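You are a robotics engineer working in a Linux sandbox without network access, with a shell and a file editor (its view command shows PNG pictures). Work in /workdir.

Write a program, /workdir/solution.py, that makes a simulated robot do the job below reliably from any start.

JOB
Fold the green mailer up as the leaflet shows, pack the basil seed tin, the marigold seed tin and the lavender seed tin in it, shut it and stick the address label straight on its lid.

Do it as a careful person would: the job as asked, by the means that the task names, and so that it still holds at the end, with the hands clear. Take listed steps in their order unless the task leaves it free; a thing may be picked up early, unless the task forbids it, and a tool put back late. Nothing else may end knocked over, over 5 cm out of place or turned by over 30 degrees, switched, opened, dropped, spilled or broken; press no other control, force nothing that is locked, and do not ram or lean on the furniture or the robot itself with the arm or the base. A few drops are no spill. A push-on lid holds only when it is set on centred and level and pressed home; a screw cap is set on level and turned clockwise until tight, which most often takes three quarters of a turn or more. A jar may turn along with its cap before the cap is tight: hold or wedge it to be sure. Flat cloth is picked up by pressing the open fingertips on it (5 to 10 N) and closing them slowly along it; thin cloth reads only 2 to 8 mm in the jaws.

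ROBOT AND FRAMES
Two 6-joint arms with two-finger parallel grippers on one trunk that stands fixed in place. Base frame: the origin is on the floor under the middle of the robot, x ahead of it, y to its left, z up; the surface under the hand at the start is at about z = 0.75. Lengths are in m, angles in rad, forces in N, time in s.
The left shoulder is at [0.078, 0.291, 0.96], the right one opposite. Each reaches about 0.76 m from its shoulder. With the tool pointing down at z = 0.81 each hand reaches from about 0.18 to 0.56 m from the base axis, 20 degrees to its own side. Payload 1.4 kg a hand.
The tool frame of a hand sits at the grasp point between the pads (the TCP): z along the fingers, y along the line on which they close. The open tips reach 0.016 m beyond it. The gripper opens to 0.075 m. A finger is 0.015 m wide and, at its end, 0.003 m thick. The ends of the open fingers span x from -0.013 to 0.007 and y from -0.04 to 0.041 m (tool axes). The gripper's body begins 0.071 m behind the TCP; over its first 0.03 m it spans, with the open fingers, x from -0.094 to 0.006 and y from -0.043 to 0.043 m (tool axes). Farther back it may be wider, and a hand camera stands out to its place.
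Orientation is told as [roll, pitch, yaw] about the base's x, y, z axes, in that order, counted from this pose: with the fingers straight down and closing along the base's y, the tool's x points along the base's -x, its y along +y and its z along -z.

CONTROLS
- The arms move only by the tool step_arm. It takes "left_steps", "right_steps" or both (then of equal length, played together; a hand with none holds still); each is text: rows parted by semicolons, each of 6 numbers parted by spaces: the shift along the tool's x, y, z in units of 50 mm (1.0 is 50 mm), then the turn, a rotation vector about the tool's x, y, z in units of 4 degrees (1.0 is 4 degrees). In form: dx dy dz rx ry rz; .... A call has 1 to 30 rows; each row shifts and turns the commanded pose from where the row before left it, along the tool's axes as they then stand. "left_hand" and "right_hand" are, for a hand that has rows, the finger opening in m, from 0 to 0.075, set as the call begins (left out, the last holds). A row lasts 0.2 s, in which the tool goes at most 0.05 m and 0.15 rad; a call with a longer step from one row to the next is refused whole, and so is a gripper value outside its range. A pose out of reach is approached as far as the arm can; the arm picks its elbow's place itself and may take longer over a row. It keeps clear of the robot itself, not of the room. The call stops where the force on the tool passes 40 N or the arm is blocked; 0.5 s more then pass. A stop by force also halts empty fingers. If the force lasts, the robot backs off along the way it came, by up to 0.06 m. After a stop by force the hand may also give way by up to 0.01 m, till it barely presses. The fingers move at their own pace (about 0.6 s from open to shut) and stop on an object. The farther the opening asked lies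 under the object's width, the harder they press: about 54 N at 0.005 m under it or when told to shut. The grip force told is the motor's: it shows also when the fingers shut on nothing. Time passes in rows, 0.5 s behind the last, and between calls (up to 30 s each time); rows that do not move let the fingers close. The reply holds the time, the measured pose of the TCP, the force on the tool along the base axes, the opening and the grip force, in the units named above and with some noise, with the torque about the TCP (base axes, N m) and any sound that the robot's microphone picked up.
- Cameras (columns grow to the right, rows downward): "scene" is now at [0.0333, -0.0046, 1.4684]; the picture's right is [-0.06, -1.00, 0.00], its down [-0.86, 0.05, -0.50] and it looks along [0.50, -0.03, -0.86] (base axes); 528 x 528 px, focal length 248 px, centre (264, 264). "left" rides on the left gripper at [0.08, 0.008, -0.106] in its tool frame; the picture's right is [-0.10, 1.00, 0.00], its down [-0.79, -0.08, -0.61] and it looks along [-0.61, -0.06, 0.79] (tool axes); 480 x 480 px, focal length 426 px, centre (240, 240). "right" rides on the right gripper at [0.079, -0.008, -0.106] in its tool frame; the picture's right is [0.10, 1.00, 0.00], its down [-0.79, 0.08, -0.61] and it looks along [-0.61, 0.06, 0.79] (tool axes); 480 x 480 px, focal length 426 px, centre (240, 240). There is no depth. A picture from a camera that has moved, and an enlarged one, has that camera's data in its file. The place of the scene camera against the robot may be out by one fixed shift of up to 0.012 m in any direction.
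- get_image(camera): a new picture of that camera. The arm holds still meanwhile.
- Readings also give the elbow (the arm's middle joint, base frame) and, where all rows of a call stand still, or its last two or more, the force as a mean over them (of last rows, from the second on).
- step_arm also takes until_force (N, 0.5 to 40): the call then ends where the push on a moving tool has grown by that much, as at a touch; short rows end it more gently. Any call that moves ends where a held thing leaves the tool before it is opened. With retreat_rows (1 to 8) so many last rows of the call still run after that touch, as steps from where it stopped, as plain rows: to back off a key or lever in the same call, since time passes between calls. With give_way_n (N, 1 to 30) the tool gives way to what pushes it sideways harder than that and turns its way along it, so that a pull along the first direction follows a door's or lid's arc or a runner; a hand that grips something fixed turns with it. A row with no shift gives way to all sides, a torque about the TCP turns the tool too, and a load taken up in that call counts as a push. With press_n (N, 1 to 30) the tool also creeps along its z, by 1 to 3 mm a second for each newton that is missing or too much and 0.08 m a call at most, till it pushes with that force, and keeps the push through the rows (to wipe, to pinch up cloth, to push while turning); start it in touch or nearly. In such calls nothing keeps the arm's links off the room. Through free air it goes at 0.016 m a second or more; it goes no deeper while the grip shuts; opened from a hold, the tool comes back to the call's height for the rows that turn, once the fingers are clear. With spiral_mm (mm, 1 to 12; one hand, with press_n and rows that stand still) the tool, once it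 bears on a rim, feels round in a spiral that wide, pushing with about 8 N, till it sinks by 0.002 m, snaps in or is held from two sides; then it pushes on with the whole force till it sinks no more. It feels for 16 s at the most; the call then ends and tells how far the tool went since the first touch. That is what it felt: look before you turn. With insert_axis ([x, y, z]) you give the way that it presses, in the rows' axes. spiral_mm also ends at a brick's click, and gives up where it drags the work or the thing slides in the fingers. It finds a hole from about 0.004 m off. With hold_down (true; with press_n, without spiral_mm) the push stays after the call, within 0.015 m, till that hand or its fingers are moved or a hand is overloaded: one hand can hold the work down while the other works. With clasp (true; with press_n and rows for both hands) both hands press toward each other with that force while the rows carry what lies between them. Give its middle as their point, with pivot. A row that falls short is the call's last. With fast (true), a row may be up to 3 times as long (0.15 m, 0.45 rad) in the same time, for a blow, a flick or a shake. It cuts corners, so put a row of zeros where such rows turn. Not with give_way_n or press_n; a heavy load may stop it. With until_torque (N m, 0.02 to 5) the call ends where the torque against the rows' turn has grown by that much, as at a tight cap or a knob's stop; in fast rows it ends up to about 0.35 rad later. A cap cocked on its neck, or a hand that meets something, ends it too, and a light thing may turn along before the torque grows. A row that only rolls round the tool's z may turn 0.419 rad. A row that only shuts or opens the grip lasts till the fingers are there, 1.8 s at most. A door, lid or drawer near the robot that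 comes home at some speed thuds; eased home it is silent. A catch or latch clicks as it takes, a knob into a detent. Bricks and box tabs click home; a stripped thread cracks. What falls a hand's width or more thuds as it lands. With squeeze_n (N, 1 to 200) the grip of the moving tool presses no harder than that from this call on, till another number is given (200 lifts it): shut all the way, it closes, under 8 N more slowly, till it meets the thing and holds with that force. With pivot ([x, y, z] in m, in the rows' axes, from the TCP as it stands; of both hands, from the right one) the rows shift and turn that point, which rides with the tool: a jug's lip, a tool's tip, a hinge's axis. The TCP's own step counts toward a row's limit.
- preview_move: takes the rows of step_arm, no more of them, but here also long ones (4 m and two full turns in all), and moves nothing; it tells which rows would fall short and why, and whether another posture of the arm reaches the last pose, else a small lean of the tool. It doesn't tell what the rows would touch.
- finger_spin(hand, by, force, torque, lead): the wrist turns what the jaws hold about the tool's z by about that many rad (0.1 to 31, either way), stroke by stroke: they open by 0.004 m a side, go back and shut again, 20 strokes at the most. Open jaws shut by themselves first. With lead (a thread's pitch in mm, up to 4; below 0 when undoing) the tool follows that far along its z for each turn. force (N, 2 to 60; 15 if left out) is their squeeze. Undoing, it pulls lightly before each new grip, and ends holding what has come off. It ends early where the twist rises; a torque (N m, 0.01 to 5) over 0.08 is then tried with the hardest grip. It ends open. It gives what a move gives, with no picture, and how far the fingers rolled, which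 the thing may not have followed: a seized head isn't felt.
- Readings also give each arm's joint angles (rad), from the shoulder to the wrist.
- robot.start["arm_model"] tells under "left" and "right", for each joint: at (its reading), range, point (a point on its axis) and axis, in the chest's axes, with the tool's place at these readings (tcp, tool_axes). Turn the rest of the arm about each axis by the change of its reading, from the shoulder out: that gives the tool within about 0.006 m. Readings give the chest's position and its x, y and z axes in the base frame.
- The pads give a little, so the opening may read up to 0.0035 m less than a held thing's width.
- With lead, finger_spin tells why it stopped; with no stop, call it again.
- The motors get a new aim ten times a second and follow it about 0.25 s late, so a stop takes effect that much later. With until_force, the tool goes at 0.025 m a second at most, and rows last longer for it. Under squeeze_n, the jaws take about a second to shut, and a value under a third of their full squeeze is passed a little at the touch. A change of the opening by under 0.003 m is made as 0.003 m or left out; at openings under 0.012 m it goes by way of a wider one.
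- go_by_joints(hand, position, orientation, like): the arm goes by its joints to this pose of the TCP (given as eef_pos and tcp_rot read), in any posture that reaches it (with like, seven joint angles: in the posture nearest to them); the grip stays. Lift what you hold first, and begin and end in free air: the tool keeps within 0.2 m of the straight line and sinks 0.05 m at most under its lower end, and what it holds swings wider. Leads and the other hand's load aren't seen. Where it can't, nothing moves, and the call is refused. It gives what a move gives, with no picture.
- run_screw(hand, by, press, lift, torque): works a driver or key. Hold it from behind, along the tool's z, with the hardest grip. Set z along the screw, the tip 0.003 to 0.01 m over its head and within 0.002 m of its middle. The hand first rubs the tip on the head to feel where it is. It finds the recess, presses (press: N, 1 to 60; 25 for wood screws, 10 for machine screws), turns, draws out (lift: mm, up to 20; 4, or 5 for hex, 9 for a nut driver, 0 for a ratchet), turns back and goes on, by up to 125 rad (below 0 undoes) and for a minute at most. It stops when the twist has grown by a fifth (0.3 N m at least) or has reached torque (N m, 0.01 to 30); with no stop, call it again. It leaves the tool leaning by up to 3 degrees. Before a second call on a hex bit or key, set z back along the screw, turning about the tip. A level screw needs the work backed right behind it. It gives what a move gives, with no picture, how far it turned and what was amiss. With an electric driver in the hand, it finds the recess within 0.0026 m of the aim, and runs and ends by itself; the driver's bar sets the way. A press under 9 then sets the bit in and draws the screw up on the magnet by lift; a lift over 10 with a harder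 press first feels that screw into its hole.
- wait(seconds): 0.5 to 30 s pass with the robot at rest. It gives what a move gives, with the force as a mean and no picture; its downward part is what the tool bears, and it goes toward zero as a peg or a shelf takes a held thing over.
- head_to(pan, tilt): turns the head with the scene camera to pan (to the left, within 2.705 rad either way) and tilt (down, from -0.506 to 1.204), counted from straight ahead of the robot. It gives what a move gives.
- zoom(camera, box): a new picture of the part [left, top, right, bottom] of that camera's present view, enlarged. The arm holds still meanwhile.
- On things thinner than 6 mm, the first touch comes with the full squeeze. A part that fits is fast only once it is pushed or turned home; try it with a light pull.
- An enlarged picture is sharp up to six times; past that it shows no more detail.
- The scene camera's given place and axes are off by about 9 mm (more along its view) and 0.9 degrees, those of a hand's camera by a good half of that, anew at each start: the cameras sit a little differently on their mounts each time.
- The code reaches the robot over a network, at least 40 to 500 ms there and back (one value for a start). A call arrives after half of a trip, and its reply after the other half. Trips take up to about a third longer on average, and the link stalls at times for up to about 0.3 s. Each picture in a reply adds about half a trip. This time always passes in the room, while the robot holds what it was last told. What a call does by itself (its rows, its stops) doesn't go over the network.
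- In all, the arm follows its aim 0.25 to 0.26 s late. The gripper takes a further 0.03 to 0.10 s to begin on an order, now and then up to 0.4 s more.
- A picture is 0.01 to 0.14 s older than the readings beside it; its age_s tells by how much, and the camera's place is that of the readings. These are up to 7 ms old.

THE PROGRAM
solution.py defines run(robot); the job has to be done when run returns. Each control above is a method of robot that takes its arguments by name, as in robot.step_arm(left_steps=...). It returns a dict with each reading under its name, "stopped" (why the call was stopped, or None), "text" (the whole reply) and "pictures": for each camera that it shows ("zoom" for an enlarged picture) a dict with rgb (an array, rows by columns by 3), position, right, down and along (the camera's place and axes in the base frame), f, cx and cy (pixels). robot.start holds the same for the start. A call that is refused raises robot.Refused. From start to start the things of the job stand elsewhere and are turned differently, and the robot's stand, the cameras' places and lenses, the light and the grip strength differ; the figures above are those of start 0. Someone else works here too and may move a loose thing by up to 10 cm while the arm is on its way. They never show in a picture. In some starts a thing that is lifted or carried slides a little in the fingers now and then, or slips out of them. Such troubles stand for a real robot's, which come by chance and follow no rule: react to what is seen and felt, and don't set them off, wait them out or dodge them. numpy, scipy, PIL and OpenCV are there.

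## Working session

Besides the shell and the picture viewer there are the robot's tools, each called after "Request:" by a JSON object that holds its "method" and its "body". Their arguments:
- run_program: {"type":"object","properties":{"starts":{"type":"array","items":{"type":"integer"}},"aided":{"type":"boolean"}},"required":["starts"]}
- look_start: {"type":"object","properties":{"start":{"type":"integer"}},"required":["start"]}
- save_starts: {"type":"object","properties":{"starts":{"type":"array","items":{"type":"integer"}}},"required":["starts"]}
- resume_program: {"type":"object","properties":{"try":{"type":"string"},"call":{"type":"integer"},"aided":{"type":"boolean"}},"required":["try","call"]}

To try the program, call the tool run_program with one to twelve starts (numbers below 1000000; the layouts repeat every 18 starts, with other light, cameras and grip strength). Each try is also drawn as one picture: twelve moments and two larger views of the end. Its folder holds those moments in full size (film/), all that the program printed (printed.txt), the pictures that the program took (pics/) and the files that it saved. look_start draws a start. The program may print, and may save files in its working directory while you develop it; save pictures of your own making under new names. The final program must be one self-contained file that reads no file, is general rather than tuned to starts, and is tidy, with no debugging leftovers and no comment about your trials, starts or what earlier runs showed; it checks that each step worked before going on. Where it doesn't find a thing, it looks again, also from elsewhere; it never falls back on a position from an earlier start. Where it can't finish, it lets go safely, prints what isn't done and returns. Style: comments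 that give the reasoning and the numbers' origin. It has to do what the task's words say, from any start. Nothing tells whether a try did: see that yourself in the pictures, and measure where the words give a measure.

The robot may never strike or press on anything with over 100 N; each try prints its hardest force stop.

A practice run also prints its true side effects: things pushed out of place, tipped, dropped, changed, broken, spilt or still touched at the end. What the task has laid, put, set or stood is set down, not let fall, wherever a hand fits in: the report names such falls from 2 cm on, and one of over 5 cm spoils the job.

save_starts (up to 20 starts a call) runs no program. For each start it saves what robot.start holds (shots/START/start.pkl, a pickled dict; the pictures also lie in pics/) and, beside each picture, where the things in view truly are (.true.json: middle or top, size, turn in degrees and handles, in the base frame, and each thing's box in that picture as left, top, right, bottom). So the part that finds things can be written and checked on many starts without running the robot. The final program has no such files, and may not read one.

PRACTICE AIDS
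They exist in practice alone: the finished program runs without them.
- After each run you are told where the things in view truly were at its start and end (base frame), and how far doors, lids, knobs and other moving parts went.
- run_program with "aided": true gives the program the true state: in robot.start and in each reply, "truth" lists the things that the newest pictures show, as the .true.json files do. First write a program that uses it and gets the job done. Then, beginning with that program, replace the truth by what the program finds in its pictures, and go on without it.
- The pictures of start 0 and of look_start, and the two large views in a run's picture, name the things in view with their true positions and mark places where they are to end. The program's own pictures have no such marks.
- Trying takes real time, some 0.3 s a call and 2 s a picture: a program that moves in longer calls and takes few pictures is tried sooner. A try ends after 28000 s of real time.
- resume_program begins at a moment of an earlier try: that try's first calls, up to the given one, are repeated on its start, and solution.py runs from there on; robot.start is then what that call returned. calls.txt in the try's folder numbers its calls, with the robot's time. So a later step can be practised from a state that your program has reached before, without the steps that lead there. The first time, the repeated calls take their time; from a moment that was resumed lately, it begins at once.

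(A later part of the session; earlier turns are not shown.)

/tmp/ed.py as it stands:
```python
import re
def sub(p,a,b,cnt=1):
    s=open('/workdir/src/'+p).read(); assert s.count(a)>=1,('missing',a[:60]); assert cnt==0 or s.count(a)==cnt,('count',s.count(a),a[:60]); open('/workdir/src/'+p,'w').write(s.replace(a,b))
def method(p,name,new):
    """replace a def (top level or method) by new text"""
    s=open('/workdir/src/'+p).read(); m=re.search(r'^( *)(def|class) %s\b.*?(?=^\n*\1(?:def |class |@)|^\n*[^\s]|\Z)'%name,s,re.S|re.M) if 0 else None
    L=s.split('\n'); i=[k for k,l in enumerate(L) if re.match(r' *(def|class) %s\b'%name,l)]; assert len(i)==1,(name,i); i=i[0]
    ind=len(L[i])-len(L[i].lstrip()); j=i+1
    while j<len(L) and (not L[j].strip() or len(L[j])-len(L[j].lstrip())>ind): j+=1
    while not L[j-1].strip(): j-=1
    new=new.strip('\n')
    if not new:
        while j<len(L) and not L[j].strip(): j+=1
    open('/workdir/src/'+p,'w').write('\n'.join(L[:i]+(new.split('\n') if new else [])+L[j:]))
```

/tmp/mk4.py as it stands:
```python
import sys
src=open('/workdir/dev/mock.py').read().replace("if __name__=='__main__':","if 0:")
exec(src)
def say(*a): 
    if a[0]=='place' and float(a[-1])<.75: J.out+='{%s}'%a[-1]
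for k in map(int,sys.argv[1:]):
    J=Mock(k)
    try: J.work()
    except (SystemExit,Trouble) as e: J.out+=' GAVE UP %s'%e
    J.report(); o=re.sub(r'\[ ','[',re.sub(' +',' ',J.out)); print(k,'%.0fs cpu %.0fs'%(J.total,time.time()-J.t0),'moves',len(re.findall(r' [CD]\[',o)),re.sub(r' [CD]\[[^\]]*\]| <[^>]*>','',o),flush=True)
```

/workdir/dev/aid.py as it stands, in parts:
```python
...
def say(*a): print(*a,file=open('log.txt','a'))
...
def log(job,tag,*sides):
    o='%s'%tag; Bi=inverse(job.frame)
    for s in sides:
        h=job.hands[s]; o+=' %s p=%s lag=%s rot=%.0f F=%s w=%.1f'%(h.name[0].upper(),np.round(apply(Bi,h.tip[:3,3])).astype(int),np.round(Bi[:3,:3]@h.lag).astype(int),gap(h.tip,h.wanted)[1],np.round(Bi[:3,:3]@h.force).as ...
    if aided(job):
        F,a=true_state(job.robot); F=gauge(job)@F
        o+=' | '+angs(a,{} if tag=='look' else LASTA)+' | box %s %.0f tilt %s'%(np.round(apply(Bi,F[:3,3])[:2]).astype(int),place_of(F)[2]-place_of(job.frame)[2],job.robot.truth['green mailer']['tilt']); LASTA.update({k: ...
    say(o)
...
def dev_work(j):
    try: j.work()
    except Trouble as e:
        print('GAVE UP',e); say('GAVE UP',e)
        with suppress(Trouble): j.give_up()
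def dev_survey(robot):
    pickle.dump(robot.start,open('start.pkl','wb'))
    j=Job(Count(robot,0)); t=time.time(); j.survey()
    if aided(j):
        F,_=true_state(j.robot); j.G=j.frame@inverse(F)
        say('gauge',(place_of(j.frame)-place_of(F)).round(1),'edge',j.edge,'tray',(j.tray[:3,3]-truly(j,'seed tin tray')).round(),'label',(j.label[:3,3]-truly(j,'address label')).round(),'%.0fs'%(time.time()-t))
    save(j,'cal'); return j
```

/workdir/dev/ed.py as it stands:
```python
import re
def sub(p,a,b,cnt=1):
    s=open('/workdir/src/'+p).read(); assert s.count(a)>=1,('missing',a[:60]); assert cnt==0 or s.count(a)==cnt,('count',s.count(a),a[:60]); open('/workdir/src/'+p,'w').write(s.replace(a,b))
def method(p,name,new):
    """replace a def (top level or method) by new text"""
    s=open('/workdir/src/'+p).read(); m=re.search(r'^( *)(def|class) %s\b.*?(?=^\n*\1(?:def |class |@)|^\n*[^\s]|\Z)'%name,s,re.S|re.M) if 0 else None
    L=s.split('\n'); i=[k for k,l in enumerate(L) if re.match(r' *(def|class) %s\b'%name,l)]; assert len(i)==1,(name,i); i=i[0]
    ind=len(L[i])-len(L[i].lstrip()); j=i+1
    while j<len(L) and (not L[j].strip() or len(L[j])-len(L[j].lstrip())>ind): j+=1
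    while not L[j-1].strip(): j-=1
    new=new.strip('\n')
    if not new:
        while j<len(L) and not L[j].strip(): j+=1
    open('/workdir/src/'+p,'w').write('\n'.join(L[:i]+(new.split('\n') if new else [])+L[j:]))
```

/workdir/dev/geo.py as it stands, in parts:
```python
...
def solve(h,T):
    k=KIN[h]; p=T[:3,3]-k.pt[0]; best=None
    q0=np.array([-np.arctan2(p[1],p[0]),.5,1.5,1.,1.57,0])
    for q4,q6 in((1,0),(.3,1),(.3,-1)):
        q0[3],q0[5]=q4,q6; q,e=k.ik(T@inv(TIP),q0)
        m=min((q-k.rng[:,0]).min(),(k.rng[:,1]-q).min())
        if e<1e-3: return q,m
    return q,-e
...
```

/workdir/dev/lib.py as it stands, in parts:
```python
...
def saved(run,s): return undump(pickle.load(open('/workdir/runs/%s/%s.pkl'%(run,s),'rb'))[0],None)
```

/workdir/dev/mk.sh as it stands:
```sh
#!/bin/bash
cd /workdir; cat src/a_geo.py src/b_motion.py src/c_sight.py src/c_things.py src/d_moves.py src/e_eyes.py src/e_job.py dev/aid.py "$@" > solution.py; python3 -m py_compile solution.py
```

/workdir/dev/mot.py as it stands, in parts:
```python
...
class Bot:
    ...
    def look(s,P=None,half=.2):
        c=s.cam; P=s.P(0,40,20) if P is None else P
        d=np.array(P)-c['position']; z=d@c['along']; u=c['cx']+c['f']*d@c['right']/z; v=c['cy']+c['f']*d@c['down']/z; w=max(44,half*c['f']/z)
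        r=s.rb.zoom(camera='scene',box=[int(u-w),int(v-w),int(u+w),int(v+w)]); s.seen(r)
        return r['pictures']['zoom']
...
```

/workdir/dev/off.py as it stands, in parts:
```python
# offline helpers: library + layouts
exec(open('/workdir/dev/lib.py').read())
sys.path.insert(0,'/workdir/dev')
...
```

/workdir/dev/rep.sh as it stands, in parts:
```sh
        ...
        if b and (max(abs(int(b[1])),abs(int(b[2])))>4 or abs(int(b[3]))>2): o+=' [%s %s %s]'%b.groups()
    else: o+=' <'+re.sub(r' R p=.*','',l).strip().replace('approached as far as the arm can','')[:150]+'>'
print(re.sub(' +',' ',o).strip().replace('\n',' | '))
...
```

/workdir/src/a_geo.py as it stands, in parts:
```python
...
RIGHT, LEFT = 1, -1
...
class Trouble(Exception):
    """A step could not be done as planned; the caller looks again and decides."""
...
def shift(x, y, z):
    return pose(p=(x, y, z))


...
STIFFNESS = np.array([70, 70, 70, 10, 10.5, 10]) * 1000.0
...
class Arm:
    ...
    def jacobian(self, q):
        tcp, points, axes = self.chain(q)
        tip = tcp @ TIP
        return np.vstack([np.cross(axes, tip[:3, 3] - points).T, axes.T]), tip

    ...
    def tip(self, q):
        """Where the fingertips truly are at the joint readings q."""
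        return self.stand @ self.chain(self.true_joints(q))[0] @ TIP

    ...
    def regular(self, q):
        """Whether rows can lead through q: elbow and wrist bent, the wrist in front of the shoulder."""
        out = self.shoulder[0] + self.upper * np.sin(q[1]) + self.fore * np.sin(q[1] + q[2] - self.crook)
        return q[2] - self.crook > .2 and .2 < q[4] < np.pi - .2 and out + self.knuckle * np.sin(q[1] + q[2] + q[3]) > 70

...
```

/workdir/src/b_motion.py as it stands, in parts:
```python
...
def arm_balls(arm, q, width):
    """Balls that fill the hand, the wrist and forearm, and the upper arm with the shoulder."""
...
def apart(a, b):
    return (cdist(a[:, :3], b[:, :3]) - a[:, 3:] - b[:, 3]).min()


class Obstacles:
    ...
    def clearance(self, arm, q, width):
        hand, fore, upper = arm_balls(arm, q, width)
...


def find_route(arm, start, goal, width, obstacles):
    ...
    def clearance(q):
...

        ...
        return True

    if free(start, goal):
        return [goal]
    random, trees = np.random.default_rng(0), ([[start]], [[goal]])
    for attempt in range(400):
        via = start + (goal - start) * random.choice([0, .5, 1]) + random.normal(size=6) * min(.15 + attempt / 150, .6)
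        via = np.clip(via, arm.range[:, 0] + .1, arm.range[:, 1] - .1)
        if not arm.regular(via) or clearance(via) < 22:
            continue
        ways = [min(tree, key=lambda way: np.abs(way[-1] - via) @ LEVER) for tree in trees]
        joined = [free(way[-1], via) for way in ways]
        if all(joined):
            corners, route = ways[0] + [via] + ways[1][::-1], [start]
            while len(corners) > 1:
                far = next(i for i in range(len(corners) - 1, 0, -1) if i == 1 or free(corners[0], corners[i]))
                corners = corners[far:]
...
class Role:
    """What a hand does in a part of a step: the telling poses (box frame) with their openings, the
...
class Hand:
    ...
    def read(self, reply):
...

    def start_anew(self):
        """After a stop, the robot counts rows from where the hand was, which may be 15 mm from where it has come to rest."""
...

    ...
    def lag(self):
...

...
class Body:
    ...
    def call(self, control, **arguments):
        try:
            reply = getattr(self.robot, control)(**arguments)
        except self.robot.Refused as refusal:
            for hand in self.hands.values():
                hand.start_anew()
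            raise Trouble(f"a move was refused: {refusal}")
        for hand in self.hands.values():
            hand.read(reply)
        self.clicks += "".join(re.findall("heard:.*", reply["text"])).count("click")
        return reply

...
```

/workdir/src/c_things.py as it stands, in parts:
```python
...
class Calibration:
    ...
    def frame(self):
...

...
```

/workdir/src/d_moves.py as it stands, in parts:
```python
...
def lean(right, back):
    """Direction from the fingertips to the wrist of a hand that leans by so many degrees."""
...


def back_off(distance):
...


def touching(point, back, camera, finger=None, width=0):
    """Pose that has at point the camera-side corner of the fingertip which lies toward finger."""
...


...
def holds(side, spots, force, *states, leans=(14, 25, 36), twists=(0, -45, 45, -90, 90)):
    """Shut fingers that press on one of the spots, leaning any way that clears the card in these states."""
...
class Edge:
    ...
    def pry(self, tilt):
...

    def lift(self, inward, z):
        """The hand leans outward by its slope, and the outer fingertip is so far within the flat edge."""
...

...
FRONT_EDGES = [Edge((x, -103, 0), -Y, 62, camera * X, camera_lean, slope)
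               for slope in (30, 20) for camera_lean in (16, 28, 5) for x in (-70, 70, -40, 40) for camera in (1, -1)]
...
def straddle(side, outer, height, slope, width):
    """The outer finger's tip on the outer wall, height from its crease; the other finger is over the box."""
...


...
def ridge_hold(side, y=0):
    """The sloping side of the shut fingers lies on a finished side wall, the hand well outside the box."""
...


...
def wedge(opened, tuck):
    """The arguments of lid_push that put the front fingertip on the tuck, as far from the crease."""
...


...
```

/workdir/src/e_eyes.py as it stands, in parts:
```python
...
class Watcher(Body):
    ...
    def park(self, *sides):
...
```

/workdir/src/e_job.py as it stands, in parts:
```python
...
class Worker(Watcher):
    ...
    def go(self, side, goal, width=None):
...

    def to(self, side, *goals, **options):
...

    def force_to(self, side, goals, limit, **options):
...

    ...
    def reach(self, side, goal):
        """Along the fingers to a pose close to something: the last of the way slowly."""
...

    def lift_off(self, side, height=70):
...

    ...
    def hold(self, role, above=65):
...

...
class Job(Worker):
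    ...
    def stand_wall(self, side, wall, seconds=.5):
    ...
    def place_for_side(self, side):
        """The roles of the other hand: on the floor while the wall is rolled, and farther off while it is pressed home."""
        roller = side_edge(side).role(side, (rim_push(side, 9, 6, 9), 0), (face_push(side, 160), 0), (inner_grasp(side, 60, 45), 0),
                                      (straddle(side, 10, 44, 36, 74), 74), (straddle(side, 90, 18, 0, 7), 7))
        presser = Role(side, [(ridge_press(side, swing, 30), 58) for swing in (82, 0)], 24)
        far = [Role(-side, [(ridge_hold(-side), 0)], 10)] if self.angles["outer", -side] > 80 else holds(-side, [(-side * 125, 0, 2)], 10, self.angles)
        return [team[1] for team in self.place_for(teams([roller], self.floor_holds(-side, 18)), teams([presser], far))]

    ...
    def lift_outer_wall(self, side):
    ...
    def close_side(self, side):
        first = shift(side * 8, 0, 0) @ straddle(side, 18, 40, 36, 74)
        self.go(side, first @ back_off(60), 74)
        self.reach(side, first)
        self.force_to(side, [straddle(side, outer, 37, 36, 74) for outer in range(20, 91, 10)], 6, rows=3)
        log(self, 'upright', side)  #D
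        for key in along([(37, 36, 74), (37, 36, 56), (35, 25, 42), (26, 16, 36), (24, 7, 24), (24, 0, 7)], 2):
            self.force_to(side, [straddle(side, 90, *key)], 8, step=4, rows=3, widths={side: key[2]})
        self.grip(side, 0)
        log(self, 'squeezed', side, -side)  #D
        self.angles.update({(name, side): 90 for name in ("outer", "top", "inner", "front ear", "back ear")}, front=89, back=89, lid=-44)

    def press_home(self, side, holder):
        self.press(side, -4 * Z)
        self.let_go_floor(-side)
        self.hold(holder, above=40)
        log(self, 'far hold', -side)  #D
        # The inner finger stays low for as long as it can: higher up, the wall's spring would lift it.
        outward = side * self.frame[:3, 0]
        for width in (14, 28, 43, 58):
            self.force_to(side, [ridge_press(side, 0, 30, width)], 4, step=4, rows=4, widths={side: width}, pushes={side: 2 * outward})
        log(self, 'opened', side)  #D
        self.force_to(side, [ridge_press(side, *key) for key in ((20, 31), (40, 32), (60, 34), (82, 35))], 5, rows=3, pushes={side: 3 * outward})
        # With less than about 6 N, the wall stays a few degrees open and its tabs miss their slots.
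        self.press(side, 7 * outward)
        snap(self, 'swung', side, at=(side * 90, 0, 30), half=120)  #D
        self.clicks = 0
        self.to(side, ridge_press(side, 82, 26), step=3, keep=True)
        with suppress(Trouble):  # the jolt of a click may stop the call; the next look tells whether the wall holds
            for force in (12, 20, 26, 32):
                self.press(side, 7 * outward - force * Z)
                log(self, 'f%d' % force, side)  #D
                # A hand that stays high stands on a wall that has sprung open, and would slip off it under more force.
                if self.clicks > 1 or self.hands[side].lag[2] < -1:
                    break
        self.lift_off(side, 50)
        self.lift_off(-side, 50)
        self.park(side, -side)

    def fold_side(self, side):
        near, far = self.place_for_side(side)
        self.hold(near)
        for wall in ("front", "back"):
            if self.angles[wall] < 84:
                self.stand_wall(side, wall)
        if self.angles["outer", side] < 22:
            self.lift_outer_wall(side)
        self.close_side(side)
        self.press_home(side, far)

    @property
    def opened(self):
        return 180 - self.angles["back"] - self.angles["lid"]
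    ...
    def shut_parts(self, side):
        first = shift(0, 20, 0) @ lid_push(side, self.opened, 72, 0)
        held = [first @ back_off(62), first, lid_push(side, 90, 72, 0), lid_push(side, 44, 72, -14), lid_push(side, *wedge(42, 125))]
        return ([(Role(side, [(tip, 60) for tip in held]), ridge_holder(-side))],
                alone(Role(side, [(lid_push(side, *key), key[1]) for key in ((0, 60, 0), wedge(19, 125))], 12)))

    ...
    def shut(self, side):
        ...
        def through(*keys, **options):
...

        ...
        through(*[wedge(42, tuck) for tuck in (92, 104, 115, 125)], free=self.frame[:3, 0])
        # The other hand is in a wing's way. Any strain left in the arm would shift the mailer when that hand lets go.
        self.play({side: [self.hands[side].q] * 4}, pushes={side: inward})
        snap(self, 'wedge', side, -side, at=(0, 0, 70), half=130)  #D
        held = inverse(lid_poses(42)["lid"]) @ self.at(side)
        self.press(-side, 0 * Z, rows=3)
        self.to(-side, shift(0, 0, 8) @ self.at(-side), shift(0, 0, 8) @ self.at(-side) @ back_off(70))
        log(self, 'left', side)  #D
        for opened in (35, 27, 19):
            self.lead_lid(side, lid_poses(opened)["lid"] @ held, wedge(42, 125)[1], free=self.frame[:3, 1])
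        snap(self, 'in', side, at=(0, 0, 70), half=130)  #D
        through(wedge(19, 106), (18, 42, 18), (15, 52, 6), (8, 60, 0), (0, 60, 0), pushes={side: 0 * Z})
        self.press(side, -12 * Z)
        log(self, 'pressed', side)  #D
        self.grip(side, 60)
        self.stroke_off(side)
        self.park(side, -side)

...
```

```bash
cd /workdir; grep -l "meet the other arm" runs/0[6-8]*/log.txt; cat > /tmp/meet.py <<'E'
exec(open('/workdir/dev/lib.py').read())
import copy
def raw(arm):
    a=copy.copy(arm); a.offset=a.offset*0; a.sag=a.sag*0; a.stand=np.eye(4); a.unstand=np.eye(4); return a
def rep(j,ws,wt,ww,ht,F):
    wa,ha=j.arms[ws],j.arms[-ws]; qw=wa.solve(j.frame@wt); qh=ha.solve(j.frame@ht); qa=qh-F*ha.jacobian(qh)[0][2]/STIFFNESS
    def d(A,B): return [[round(apart(a,b)) for b in B[:2]] for a in A[:2]]
    print(' true',d(arm_balls(wa,qw,ww),arm_balls(ha,qh,0)),'read',d(arm_balls(raw(wa),qw,ww),arm_balls(raw(ha),qh,0)),'aim',d(arm_balls(raw(wa),qw,ww),arm_balls(raw(ha),qa,0)))
j=saved('088_start164','s2')
e=[e for e in FRONT_EDGES if e.point[0]==40 and abs(e.upright[0]-.29)<.01 and e.slope==20][0]
h=min(holds(LEFT,[(-60,20,2)],16,{'front':150}),key=lambda r:np.linalg.norm(r.tip[:3,2]-[.51,.29,-.81])+np.linalg.norm(r.tip[:3,0]-[-.05,-.93,-.37]))
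for n,t,w in (('above pry',shift(0,0,25)@e.pry(-1),68),('pry',e.pry(-1),68),('pry28',e.pry(28),62),('lift35',e.lift(-9,35),74),('lift35',e.lift(-9,35),40),('lift0',e.lift(-9,0),40)): print(n); rep(j,RIGHT,t,w,h.tip,16)
E
OMP_NUM_THREADS=1 python3 /tmp/meet.py; awk '$1>=157 && $1<=161 || $1>=184 && $1<=197' runs/088_start164/forces.txt | cut -c1-110
```

```text
runs/078_start36/log.txt
runs/084_start116/log.txt
runs/085_start140/log.txt
runs/085_start143/log.txt
runs/087_start164/log.txt
runs/088_start164/log.txt
above pry
 true [[41, 75], [120, 76]] read [[38, 63], [120, 69]] aim [[69, 50], [147, 57]]
pry
 true [[36, 84], [104, 86]] read [[32, 73], [104, 79]] aim [[53, 48], [132, 63]]
pry28
 true [[26, 77], [67, 73]] read [[15, 67], [61, 67]] aim [[32, 53], [111, 58]]
lift35
 true [[78, 84], [148, 66]] read [[81, 77], [154, 58]] aim [[92, 62], [178, 43]]
lift35
 true [[83, 94], [148, 66]] read [[81, 87], [154, 58]] aim [[96, 62], [178, 43]]
lift0
 true [[71, 103], [127, 80]] read [[66, 96], [132, 75]] aim [[81, 70], [152, 58]]
157 step r L [476  27 764] F[ 1  0 20] w0 R [352  12 790] F[ 0  0 -1] w0 
158 step r L [476  27 764] F[ 1 -1 19] w0 R [345   7 811] F[ 0  0 -1] w74 
159 step r L [476  27 764] F[ 0 -1 19] w0 R [318  22 850] F[1 2 0] w68 
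160 go_b  L [476  27 764] F[ 1  0 19] w0 R [324  14 797] F[0 0 0] w68 
161 step r L [476  27 764] F[ 1 -1 19] w0 R [330  21 778] F[0 0 0] w68 
184 step r L [476  27 764] F[ 0  0 20] w0 R [338  17 793] F[-2  0 -1] w28 
185 step r L [476  27 764] F[ 0  0 20] w0 R [342  10 812] F[ 0  0 -2] w74 
186 step r L [476  27 764] F[ 1  0 19] w0 R [315  24 833] F[1 1 0] w41 
188 step r L [476  27 764] F[ 1 -1 20] w0 R [316  21 833] F[ 1  1 -1] w53 
189 step r L [476  27 764] F[ 0  0 20] w0 R [315  19 833] F[1 1 0] w53 
190 step r L [476  27 764] F[ 1 -1 19] w0 R [315  30 810] F[-1 -2  0] w53 
191 step l L [472  25 767] F[ 0  0 19] w11 R [315  31 811] F[-2 -1  0] w53 
192 step l L [457  73 771] F[0 0 3] w12 R [315  32 811] F[-1 -2  0] w53 
193 step l L [439  94 767] F[0 0 7] w12 R [315  32 811] F[-1 -2  0] w53 
194 step r L [439  95 767] F[0 0 6] w12 R [ 218 -454  928] F[ 1 -1  0] w53 
195 go_b  L [439  95 767] F[0 0 8] w12 R [ 228 -473  991] F[0 1 0] w53 
196 step l L [ 222  448 1037] F[1 0 1] w12 R [ 223 -467  990] F[-1  0  0] w53 
197 go_b  L [216 467 993] F[0 0 0] w12 R [ 223 -467  990] F[0 2 0] w53 
```

```bash
cd /workdir; for r in 084_start116 085_start140 085_start143; do awk '/^=====/{h=$0} /meet the other arm|TROUBLE|out of reach/{print h " :: " p " :: " $0} {p=substr($0,1,50)}' runs/$r/log.txt | sed 's/approached as far as the arm can//; s/  */ /g' | cut -c1-230 | head -8; echo; done; grep -h "out of reach" runs/08[6-8]*/log.txt | grep -v "other arm" | cut -c1-200
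```

```text
===== fold up the front wall :: set L p=[-32 -3 34] lag=[-2 -1 -2] rot=0 F=[-2 - :: SAYS 225 left hand out of reach, : row 5 (row 5: the arm would meet the other arm; short by 0.009 m and 0.0 rad)
===== fold up the back wall :: glance 0 | | box [0 1] 0 tilt 0 :: TROUBLE the right hand did not get where it was sent R p=[ 16 259 48] lag=[-20 -33 -21] rot=8 F=[ 4 4 10] w=69.1 L p=[ 41 -20 -3] lag=[-5 5 8] rot=1 F=[ 2 -2 22] w=
===== fold up the back wall :: glance 0 | | box [2 0] 0 tilt 0 :: TROUBLE the right hand did not get where it was sent R p=[ 17 262 49] lag=[-21 -36 -22] rot=8 F=[5 6 9] w=68.5 L p=[ 42 -22 -3] lag=[-6 7 8] rot=2 F=[ 1 -1 22] w=0.
===== fold up the back wall :: glance 0 | | box [1 0] 0 tilt 0 :: TROUBLE the right hand did not get where it was sent R p=[ 15 261 49] lag=[-19 -36 -22] rot=7 F=[ 2 4 10] w=69.1 L p=[ 43 -19 -3] lag=[-7 5 9] rot=1 F=[ 1 -1 21] w=
===== fold up the back wall :: glance 0 | | box [2 0] 0 tilt 0 :: TROUBLE the right hand did not get where it was sent R p=[ 15 262 48] lag=[-19 -36 -21] rot=7 F=[5 5 9] w=68.5 L p=[ 40 -19 -2] lag=[-4 5 8] rot=1 F=[ 1 0 20] w=0.0
===== fold up the back wall :: glance 0 | | box [2 0] 1 tilt 0 :: TROUBLE the right hand did not get where it was sent R p=[ 16 259 47] lag=[-19 -33 -20] rot=7 F=[7 5 8] w=69.1 L p=[ 41 -19 -2] lag=[-5 4 8] rot=2 F=[ 2 0 20] w=0.0
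===== fold up the back wall :: glance 0 | | box [2 0] 1 tilt 0 :: TROUBLE the right hand did not get where it was sent R p=[ 15 260 47] lag=[-19 -35 -20] rot=8 F=[3 4 8] w=68.5 L p=[ 42 -18 -2] lag=[-6 4 8] rot=1 F=[ 0 -1 21] w=0.

===== fold in the right front ear :: behind R p=[115 -75 11] lag=[0 0 0] rot=0 F=[-1 - :: SAYS 360 right hand out of reach, : row 1 (row 1: the arm would meet the other arm; short by 0.007 m and 0.035 rad)
===== shut the lid :: [ 50. 43. -10.] L p=[ -2 -10 123] lag=[-3 -6 -7] :: TROUBLE the lid did not follow R p=[ 74 -42 48] lag=[-1 3 2] rot=1 F=[ 1 0 19] w=0.0 L p=[ -2 -10 123] lag=[-3 -6 -7] rot=2 F=[-1 0 9] w=58.9 | | box [-2 -1
===== shut the lid :: [ 50. 43. -10.] L p=[ -2 -10 124] lag=[-3 -6 -8] :: TROUBLE the lid did not follow R p=[ 74 -40 46] lag=[-1 2 4] rot=1 F=[ 0 0 18] w=0.0 L p=[ -2 -10 124] lag=[-3 -6 -8] rot=2 F=[-1 2 10] w=56.0 | | box [-2 -
===== shut the lid :: [ 50. 43. -10.] L p=[ -2 -11 123] lag=[-3 -5 -7] :: TROUBLE the lid did not follow R p=[ 75 -41 47] lag=[-2 2 3] rot=0 F=[ 0 1 17] w=0.0 L p=[ -2 -11 123] lag=[-3 -5 -7] rot=2 F=[0 1 8] w=57.1 | | box [-2 -2]
===== shut the lid :: [ 53 62 -10] L p=[ -1 -8 125] lag=[ -4 -14 -5] :: TROUBLE the lid did not follow R p=[ 72 -40 47] lag=[1 1 3] rot=0 F=[ 2 2 18] w=0.0 L p=[ -1 -8 125] lag=[ -4 -14 -5] rot=3 F=[-1 1 1] w=62.1 | | box [-2 -2] 
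===== shut the lid :: [ 50. 43. -10.] L p=[ -2 -10 124] lag=[-3 -6 -7] :: TROUBLE the lid did not follow R p=[ 73 -42 46] lag=[1 4 4] rot=1 F=[ 1 1 19] w=0.0 L p=[ -2 -10 124] lag=[-3 -6 -7] rot=2 F=[-3 2 5] w=56.0 | | box [-2 -1]
===== shut the lid :: [ 50. 43. -10.] L p=[ -2 -11 124] lag=[-3 -5 -8] :: TROUBLE the lid did not follow R p=[ 74 -40 46] lag=[0 1 4] rot=1 F=[ 0 1 19] w=0.0 L p=[ -2 -11 124] lag=[-3 -5 -8] rot=2 F=[-3 2 5] w=56.5 | | box [-2 -1]

===== roll over the left side wall :: squeezed L p=[-83 -4 27] lag=[ 0 -2 -1] rot=1 F= :: SAYS 756 right hand out of reach, : row 4 (row 4: the arm would meet the other arm; short by 0.023 m and 0.07 rad)
===== fold in the right wing :: place [489. -54. -36.] 0.00 [469. -44. 2.] 1.00 :: TROUBLE the mailer can't be moved from where it lies R p=[503 30 226] lag=[-3 3 0] rot=1 F=[0 1 0] w=0.0 L p=[-274 -509 221] lag=[0 0 0] rot=0 F=[-
===== fold in the right wing :: place [489. -54. -36.] 0.00 [469. -44. 2.] 1.00 :: TROUBLE the mailer can't be moved from where it lies R p=[503 30 226] lag=[-3 3 0] rot=1 F=[0 1 0] w=0.0 L p=[-274 -509 221] lag=[0 0 0] rot=0 F=[-
===== fold in the tuck :: place [489. -54. -36.] 0.00 [ 427. -118. -28.] 1. :: TROUBLE the mailer can't be moved from where it lies R p=[503 30 226] lag=[-3 3 0] rot=1 F=[0 1 0] w=0.0 L p=[-274 -509 221] lag=[0 0 0] rot=0 F=[-1 0 
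===== fold in the tuck :: place [489. -54. -36.] 0.00 [ 427. -118. -28.] 1. :: TROUBLE the mailer can't be moved from where it lies R p=[503 30 226] lag=[-3 3 0] rot=1 F=[0 1 0] w=0.0 L p=[-274 -508 221] lag=[0 0 0] rot=0 F=[-1 0 
===== fold in the tuck :: place [489. -54. -36.] 0.00 [ 427. -118. -28.] 1. :: TROUBLE the mailer can't be moved from where it lies R p=[503 30 226] lag=[-3 3 0] rot=1 F=[0 1 0] w=0.0 L p=[-274 -509 221] lag=[0 0 0] rot=0 F=[-1 0 
===== fold in the tuck :: place [489. -54. -36.] 0.00 [ 413. -108. -32.] 1. :: TROUBLE the mailer can't be moved from where it lies R p=[503 30 226] lag=[-3 3 0] rot=1 F=[0 1 0] w=0.0 L p=[-274 -509 221] lag=[0 0 0] rot=0 F=[-1 0 
===== fold in the tuck :: place [489. -54. -36.] 0.00 [ 427. -118. -28.] 1. :: TROUBLE the mailer can't be moved from where it lies R p=[503 30 226] lag=[-3 3 0] rot=1 F=[0 1 0] w=0.0 L p=[-274 -509 221] lag=[0 0 0] rot=0 F=[-1 0 
```

```bash
cd /workdir; python3 - <<'E'
exec(open('/workdir/dev/ed.py').read())
sub('e_job.py','for opened in (35, 27, 19):','for opened in (35, 28, 21):')
sub('e_job.py','''        through(wedge(19, 106), (18, 42, 18), (15, 52, 6), (8, 60, 0), (0, 60, 0), pushes={side: 0 * Z})''',
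'''        # From 24 degrees up the tuck would spring out over the front wall; below 16 the front finger would stand on that wall.
        through(wedge(16, 112), (14, 42, 21), (12, 52, 7), (7, 60, 0), (0, 60, 0), pushes={side: 0 * Z})''')
sub('e_job.py','wedge(19, 125))], 12)','wedge(21, 125))], 12)')
sub('b_motion.py','''            for hand in self.hands.values():
                hand.start_anew()
            raise Trouble(f"a move was refused''','''            raise Trouble(f"a move was refused''')
sub('b_motion.py','''        if not arm.regular(via) or clearance(via) < 22:''','''        if not arm.regular(via) or clearance(via) < max(22, 40 - attempt / 8):''')
sub('e_job.py','''        with suppress(Trouble):  # the jolt of a click may stop the call; the next look tells whether the wall holds
            for force in (12, 20, 26, 32):
                self.press(side, 7 * outward - force * Z)
                log(self, 'f%d' % force, side)  #D
                # A hand that stays high stands on a wall that has sprung open, and would slip off it under more force.
                if self.clicks > 1 or self.hands[side].lag[2] < -1:
                    break
''','''        for force in (12, 21, 32, 33):
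            with suppress(Trouble):  # a press that meets firm ground counts as blocked; the next look tells whether the wall holds
                self.press(side, 7 * outward - force * Z)
            log(self, 'f%d' % force, side)  #D
            # A hand that stays high stands on a wall that has sprung open, and would slip off it under more force.
            if self.clicks > 1 or self.hands[side].lag[2] < -1:
                break
''')
sub('e_job.py','''[Role(-side, [(ridge_hold(-side), 0)], 10)] if self.angles["outer", -side] > 80 else holds(-side, [(-side * 125, 0, 2)], 10, self.angles)''',
'''[Role(-side, [(ridge_hold(-side), 0)], 12)] if self.angles["outer", -side] > 80 else holds(-side, [(-side * 125, 0, 2)], 14, self.angles)''')
sub('e_job.py','''        first = shift(side * 8, 0, 0) @ straddle(side, 18, 40, 36, 74)
        self.go(side, first @ back_off(60), 74)
        self.reach(side, first)
        self.force_to(side, [straddle(side, outer, 37, 36, 74) for outer in range(20, 91, 10)], 6, rows=3)''',
'''        low = 18 if self.angles["outer", side] > 27 else 6
        first = shift(side * (14 - low / 3), 0, 0) @ straddle(side, low, 40, 36, 74)
        self.go(side, first @ back_off(60), 74)
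        self.reach(side, first)
        self.force_to(side, [straddle(side, outer, 37, 36, 74) for outer in range(90, low, -10)[::-1]], 6, rows=3)''')
method('e_job.py','fold_side','''    def fold_side(self, side):
        near, far = self.place_for_side(side)
        self.hold(near)
        # After a try that has failed, the inner wall leans in too far to be pinched, or even hangs over the ears.
        leaning = sum(self.angles[name, side] for name in ("outer", "top", "inner")) - 90
        for wall in ("front", "back"):
            if self.angles[wall] < 84 and leaning < 56:
                self.stand_wall(side, wall)
        if self.angles["outer", side] < 22 and leaning < 20:
            self.lift_outer_wall(side)
        self.close_side(side)
        self.press_home(side, far)
''')
E
grep -n -A3 "def fold_side" src/e_job.py | head; grep -n -B2 "def opened" src/e_job.py
cat > dev/z3.py <<'E'
_press=Job.press
def press(self,side,force,rows=5):
    if self.edge>300 and self.doing=='roll over the right side wall' and self.tries[self.doing]<1+(self.edge>350) and side==RIGHT and force[2]<-13: force=force*(1,1,0)-13*Z; say('INJECT weak')
    _press(self,side,force,rows)
_side=Job.fold_side
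def fold_side(self,side):
    _side(self,side)
    if self.edge>350 and side==RIGHT and self.tries[self.doing]==1:
        say('INJECT flatten'); self.look(); self.hold(self.place_for_side(side)[0])
        P=[touching(np.array(p,float),lean(0,-14),-Y) for p in ((55,-12,110),(55,-12,42),(70,-12,55),(92,-12,55),(104,-12,30),(116,-12,9))]
        self.go(side,P[0],0); self.force_to(side,P[1:],8); self.call('wait',seconds=4); log(self,'flat',side); self.to(side,P[-2],shift(0,0,70)@P[-2]); self.lift_off(-side); self.park(side,-side)
Job.press=press; Job.fold_side=fold_side
def run(robot):
    dev_work(dev_survey(robot))
E
```

```text
425:    def fold_side(self, side):
426-        near, far = self.place_for_side(side)
427-        self.hold(near)
428-        # After a try that has failed, the inner wall leans in too far to be pinched, or even hangs over the ears.
437-
438-    @property
439:    def opened(self):
```

```bash
cd /workdir; cat > dev/z3.py <<'E'
_press=Job.press
def press(self,side,force,rows=5):
    if self.edge>300 and self.doing=='roll over the right side wall' and not self.tries[self.doing] and side==RIGHT and force[2]<-13: force=force*(1,1,0)-13*Z; say('INJECT weak')
    _press(self,side,force,rows)
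_lift=Job.lift_outer_wall
def lift_outer_wall(self,side):
    _lift(self,side)
    if self.edge<250 and not self.tries[self.doing]: raise Trouble('INJECT')
Job.press=press; Job.lift_outer_wall=lift_outer_wall
def run(robot):
    dev_work(dev_survey(robot))
E
dev/mk.sh dev/z3.py; cd /tmp; ls /tmp/mk4.py; (OMP_NUM_THREADS=1 python3 /workdir/dev/mock.py 2 9 > /tmp/mA.txt 2>&1 &); OMP_NUM_THREADS=1 python3 /workdir/dev/mock.py 17 11 | cut -c1-150; sleep 15; cut -c1-150 /tmp/mA.txt; grep -c "GAVE\|While" /tmp/mA.txt
```

```text
/tmp/mk4.py
17 1517s cpu 63s  frwa C[475 -140 -102] bawa bawa C[484 -144 -10] rifrea rifrea C[415 -114 -10] ribaea ribaea C[400 -128 -8] lefrea lefrea C[400 -160 
11 1548s cpu 109s  D[367 30 -2] frwa frwa C[372 116 -88] bawa bawa C[336 63 -5] rifrea C[334 110 28] rifrea rifrea C[307 104 24] ribaea ribaea C[446 -
2 1483s cpu 99s  D[421 -2 -38] frwa frwa C[445 62 -86] bawa bawa C[501 62 -38] rifrea rifrea ribaea C[431 -76 -24] lefrea lefrea C[431 -76 4] lebaea l
9 1552s cpu 81s  D[335 -108 46] frwa frwa C[346 3 -77] bawa C[364 46 -98] bawa bawa C[410 -60 -2] rifrea[7 r-tray] rifrea[8 r-feeder] C[382 -76 -6] ri
0
```

```bash
cd /workdir; ls; wc -l src/*.py solution.py; cat dev/z3.py; cat dev/mk.sh; ls runs | tail
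```

```text
__pycache__
dev
pics
runs
shots
solution.py
src
src_ctx10
src_ctx5
src_ctx6
src_ctx7
src_ctx8
src_ctx9
start0
view
   322 src/a_geo.py
   453 src/b_motion.py
   355 src/c_sight.py
   182 src/c_things.py
   253 src/d_moves.py
   208 src/e_eyes.py
   824 src/e_job.py
  2732 solution.py
  5329 total
_press=Job.press
def press(self,side,force,rows=5):
    if self.edge>300 and self.doing=='roll over the right side wall' and not self.tries[self.doing] and side==RIGHT and force[2]<-13: force=force*(1,1,0)-13*Z; say('INJECT weak')
    _press(self,side,force,rows)
_lift=Job.lift_outer_wall
def lift_outer_wall(self,side):
    _lift(self,side)
    if self.edge<250 and not self.tries[self.doing]: raise Trouble('INJECT')
Job.press=press; Job.lift_outer_wall=lift_outer_wall
def run(robot):
    dev_work(dev_survey(robot))
#!/bin/bash
cd /workdir; cat src/a_geo.py src/b_motion.py src/c_sight.py src/c_things.py src/d_moves.py src/e_eyes.py src/e_job.py dev/aid.py "$@" > solution.py; python3 -m py_compile solution.py
086_start159
086_start160
087_start164
087_start168
087_start169
087_start173
088_start164
088_start169
088_start185
088_start197
```

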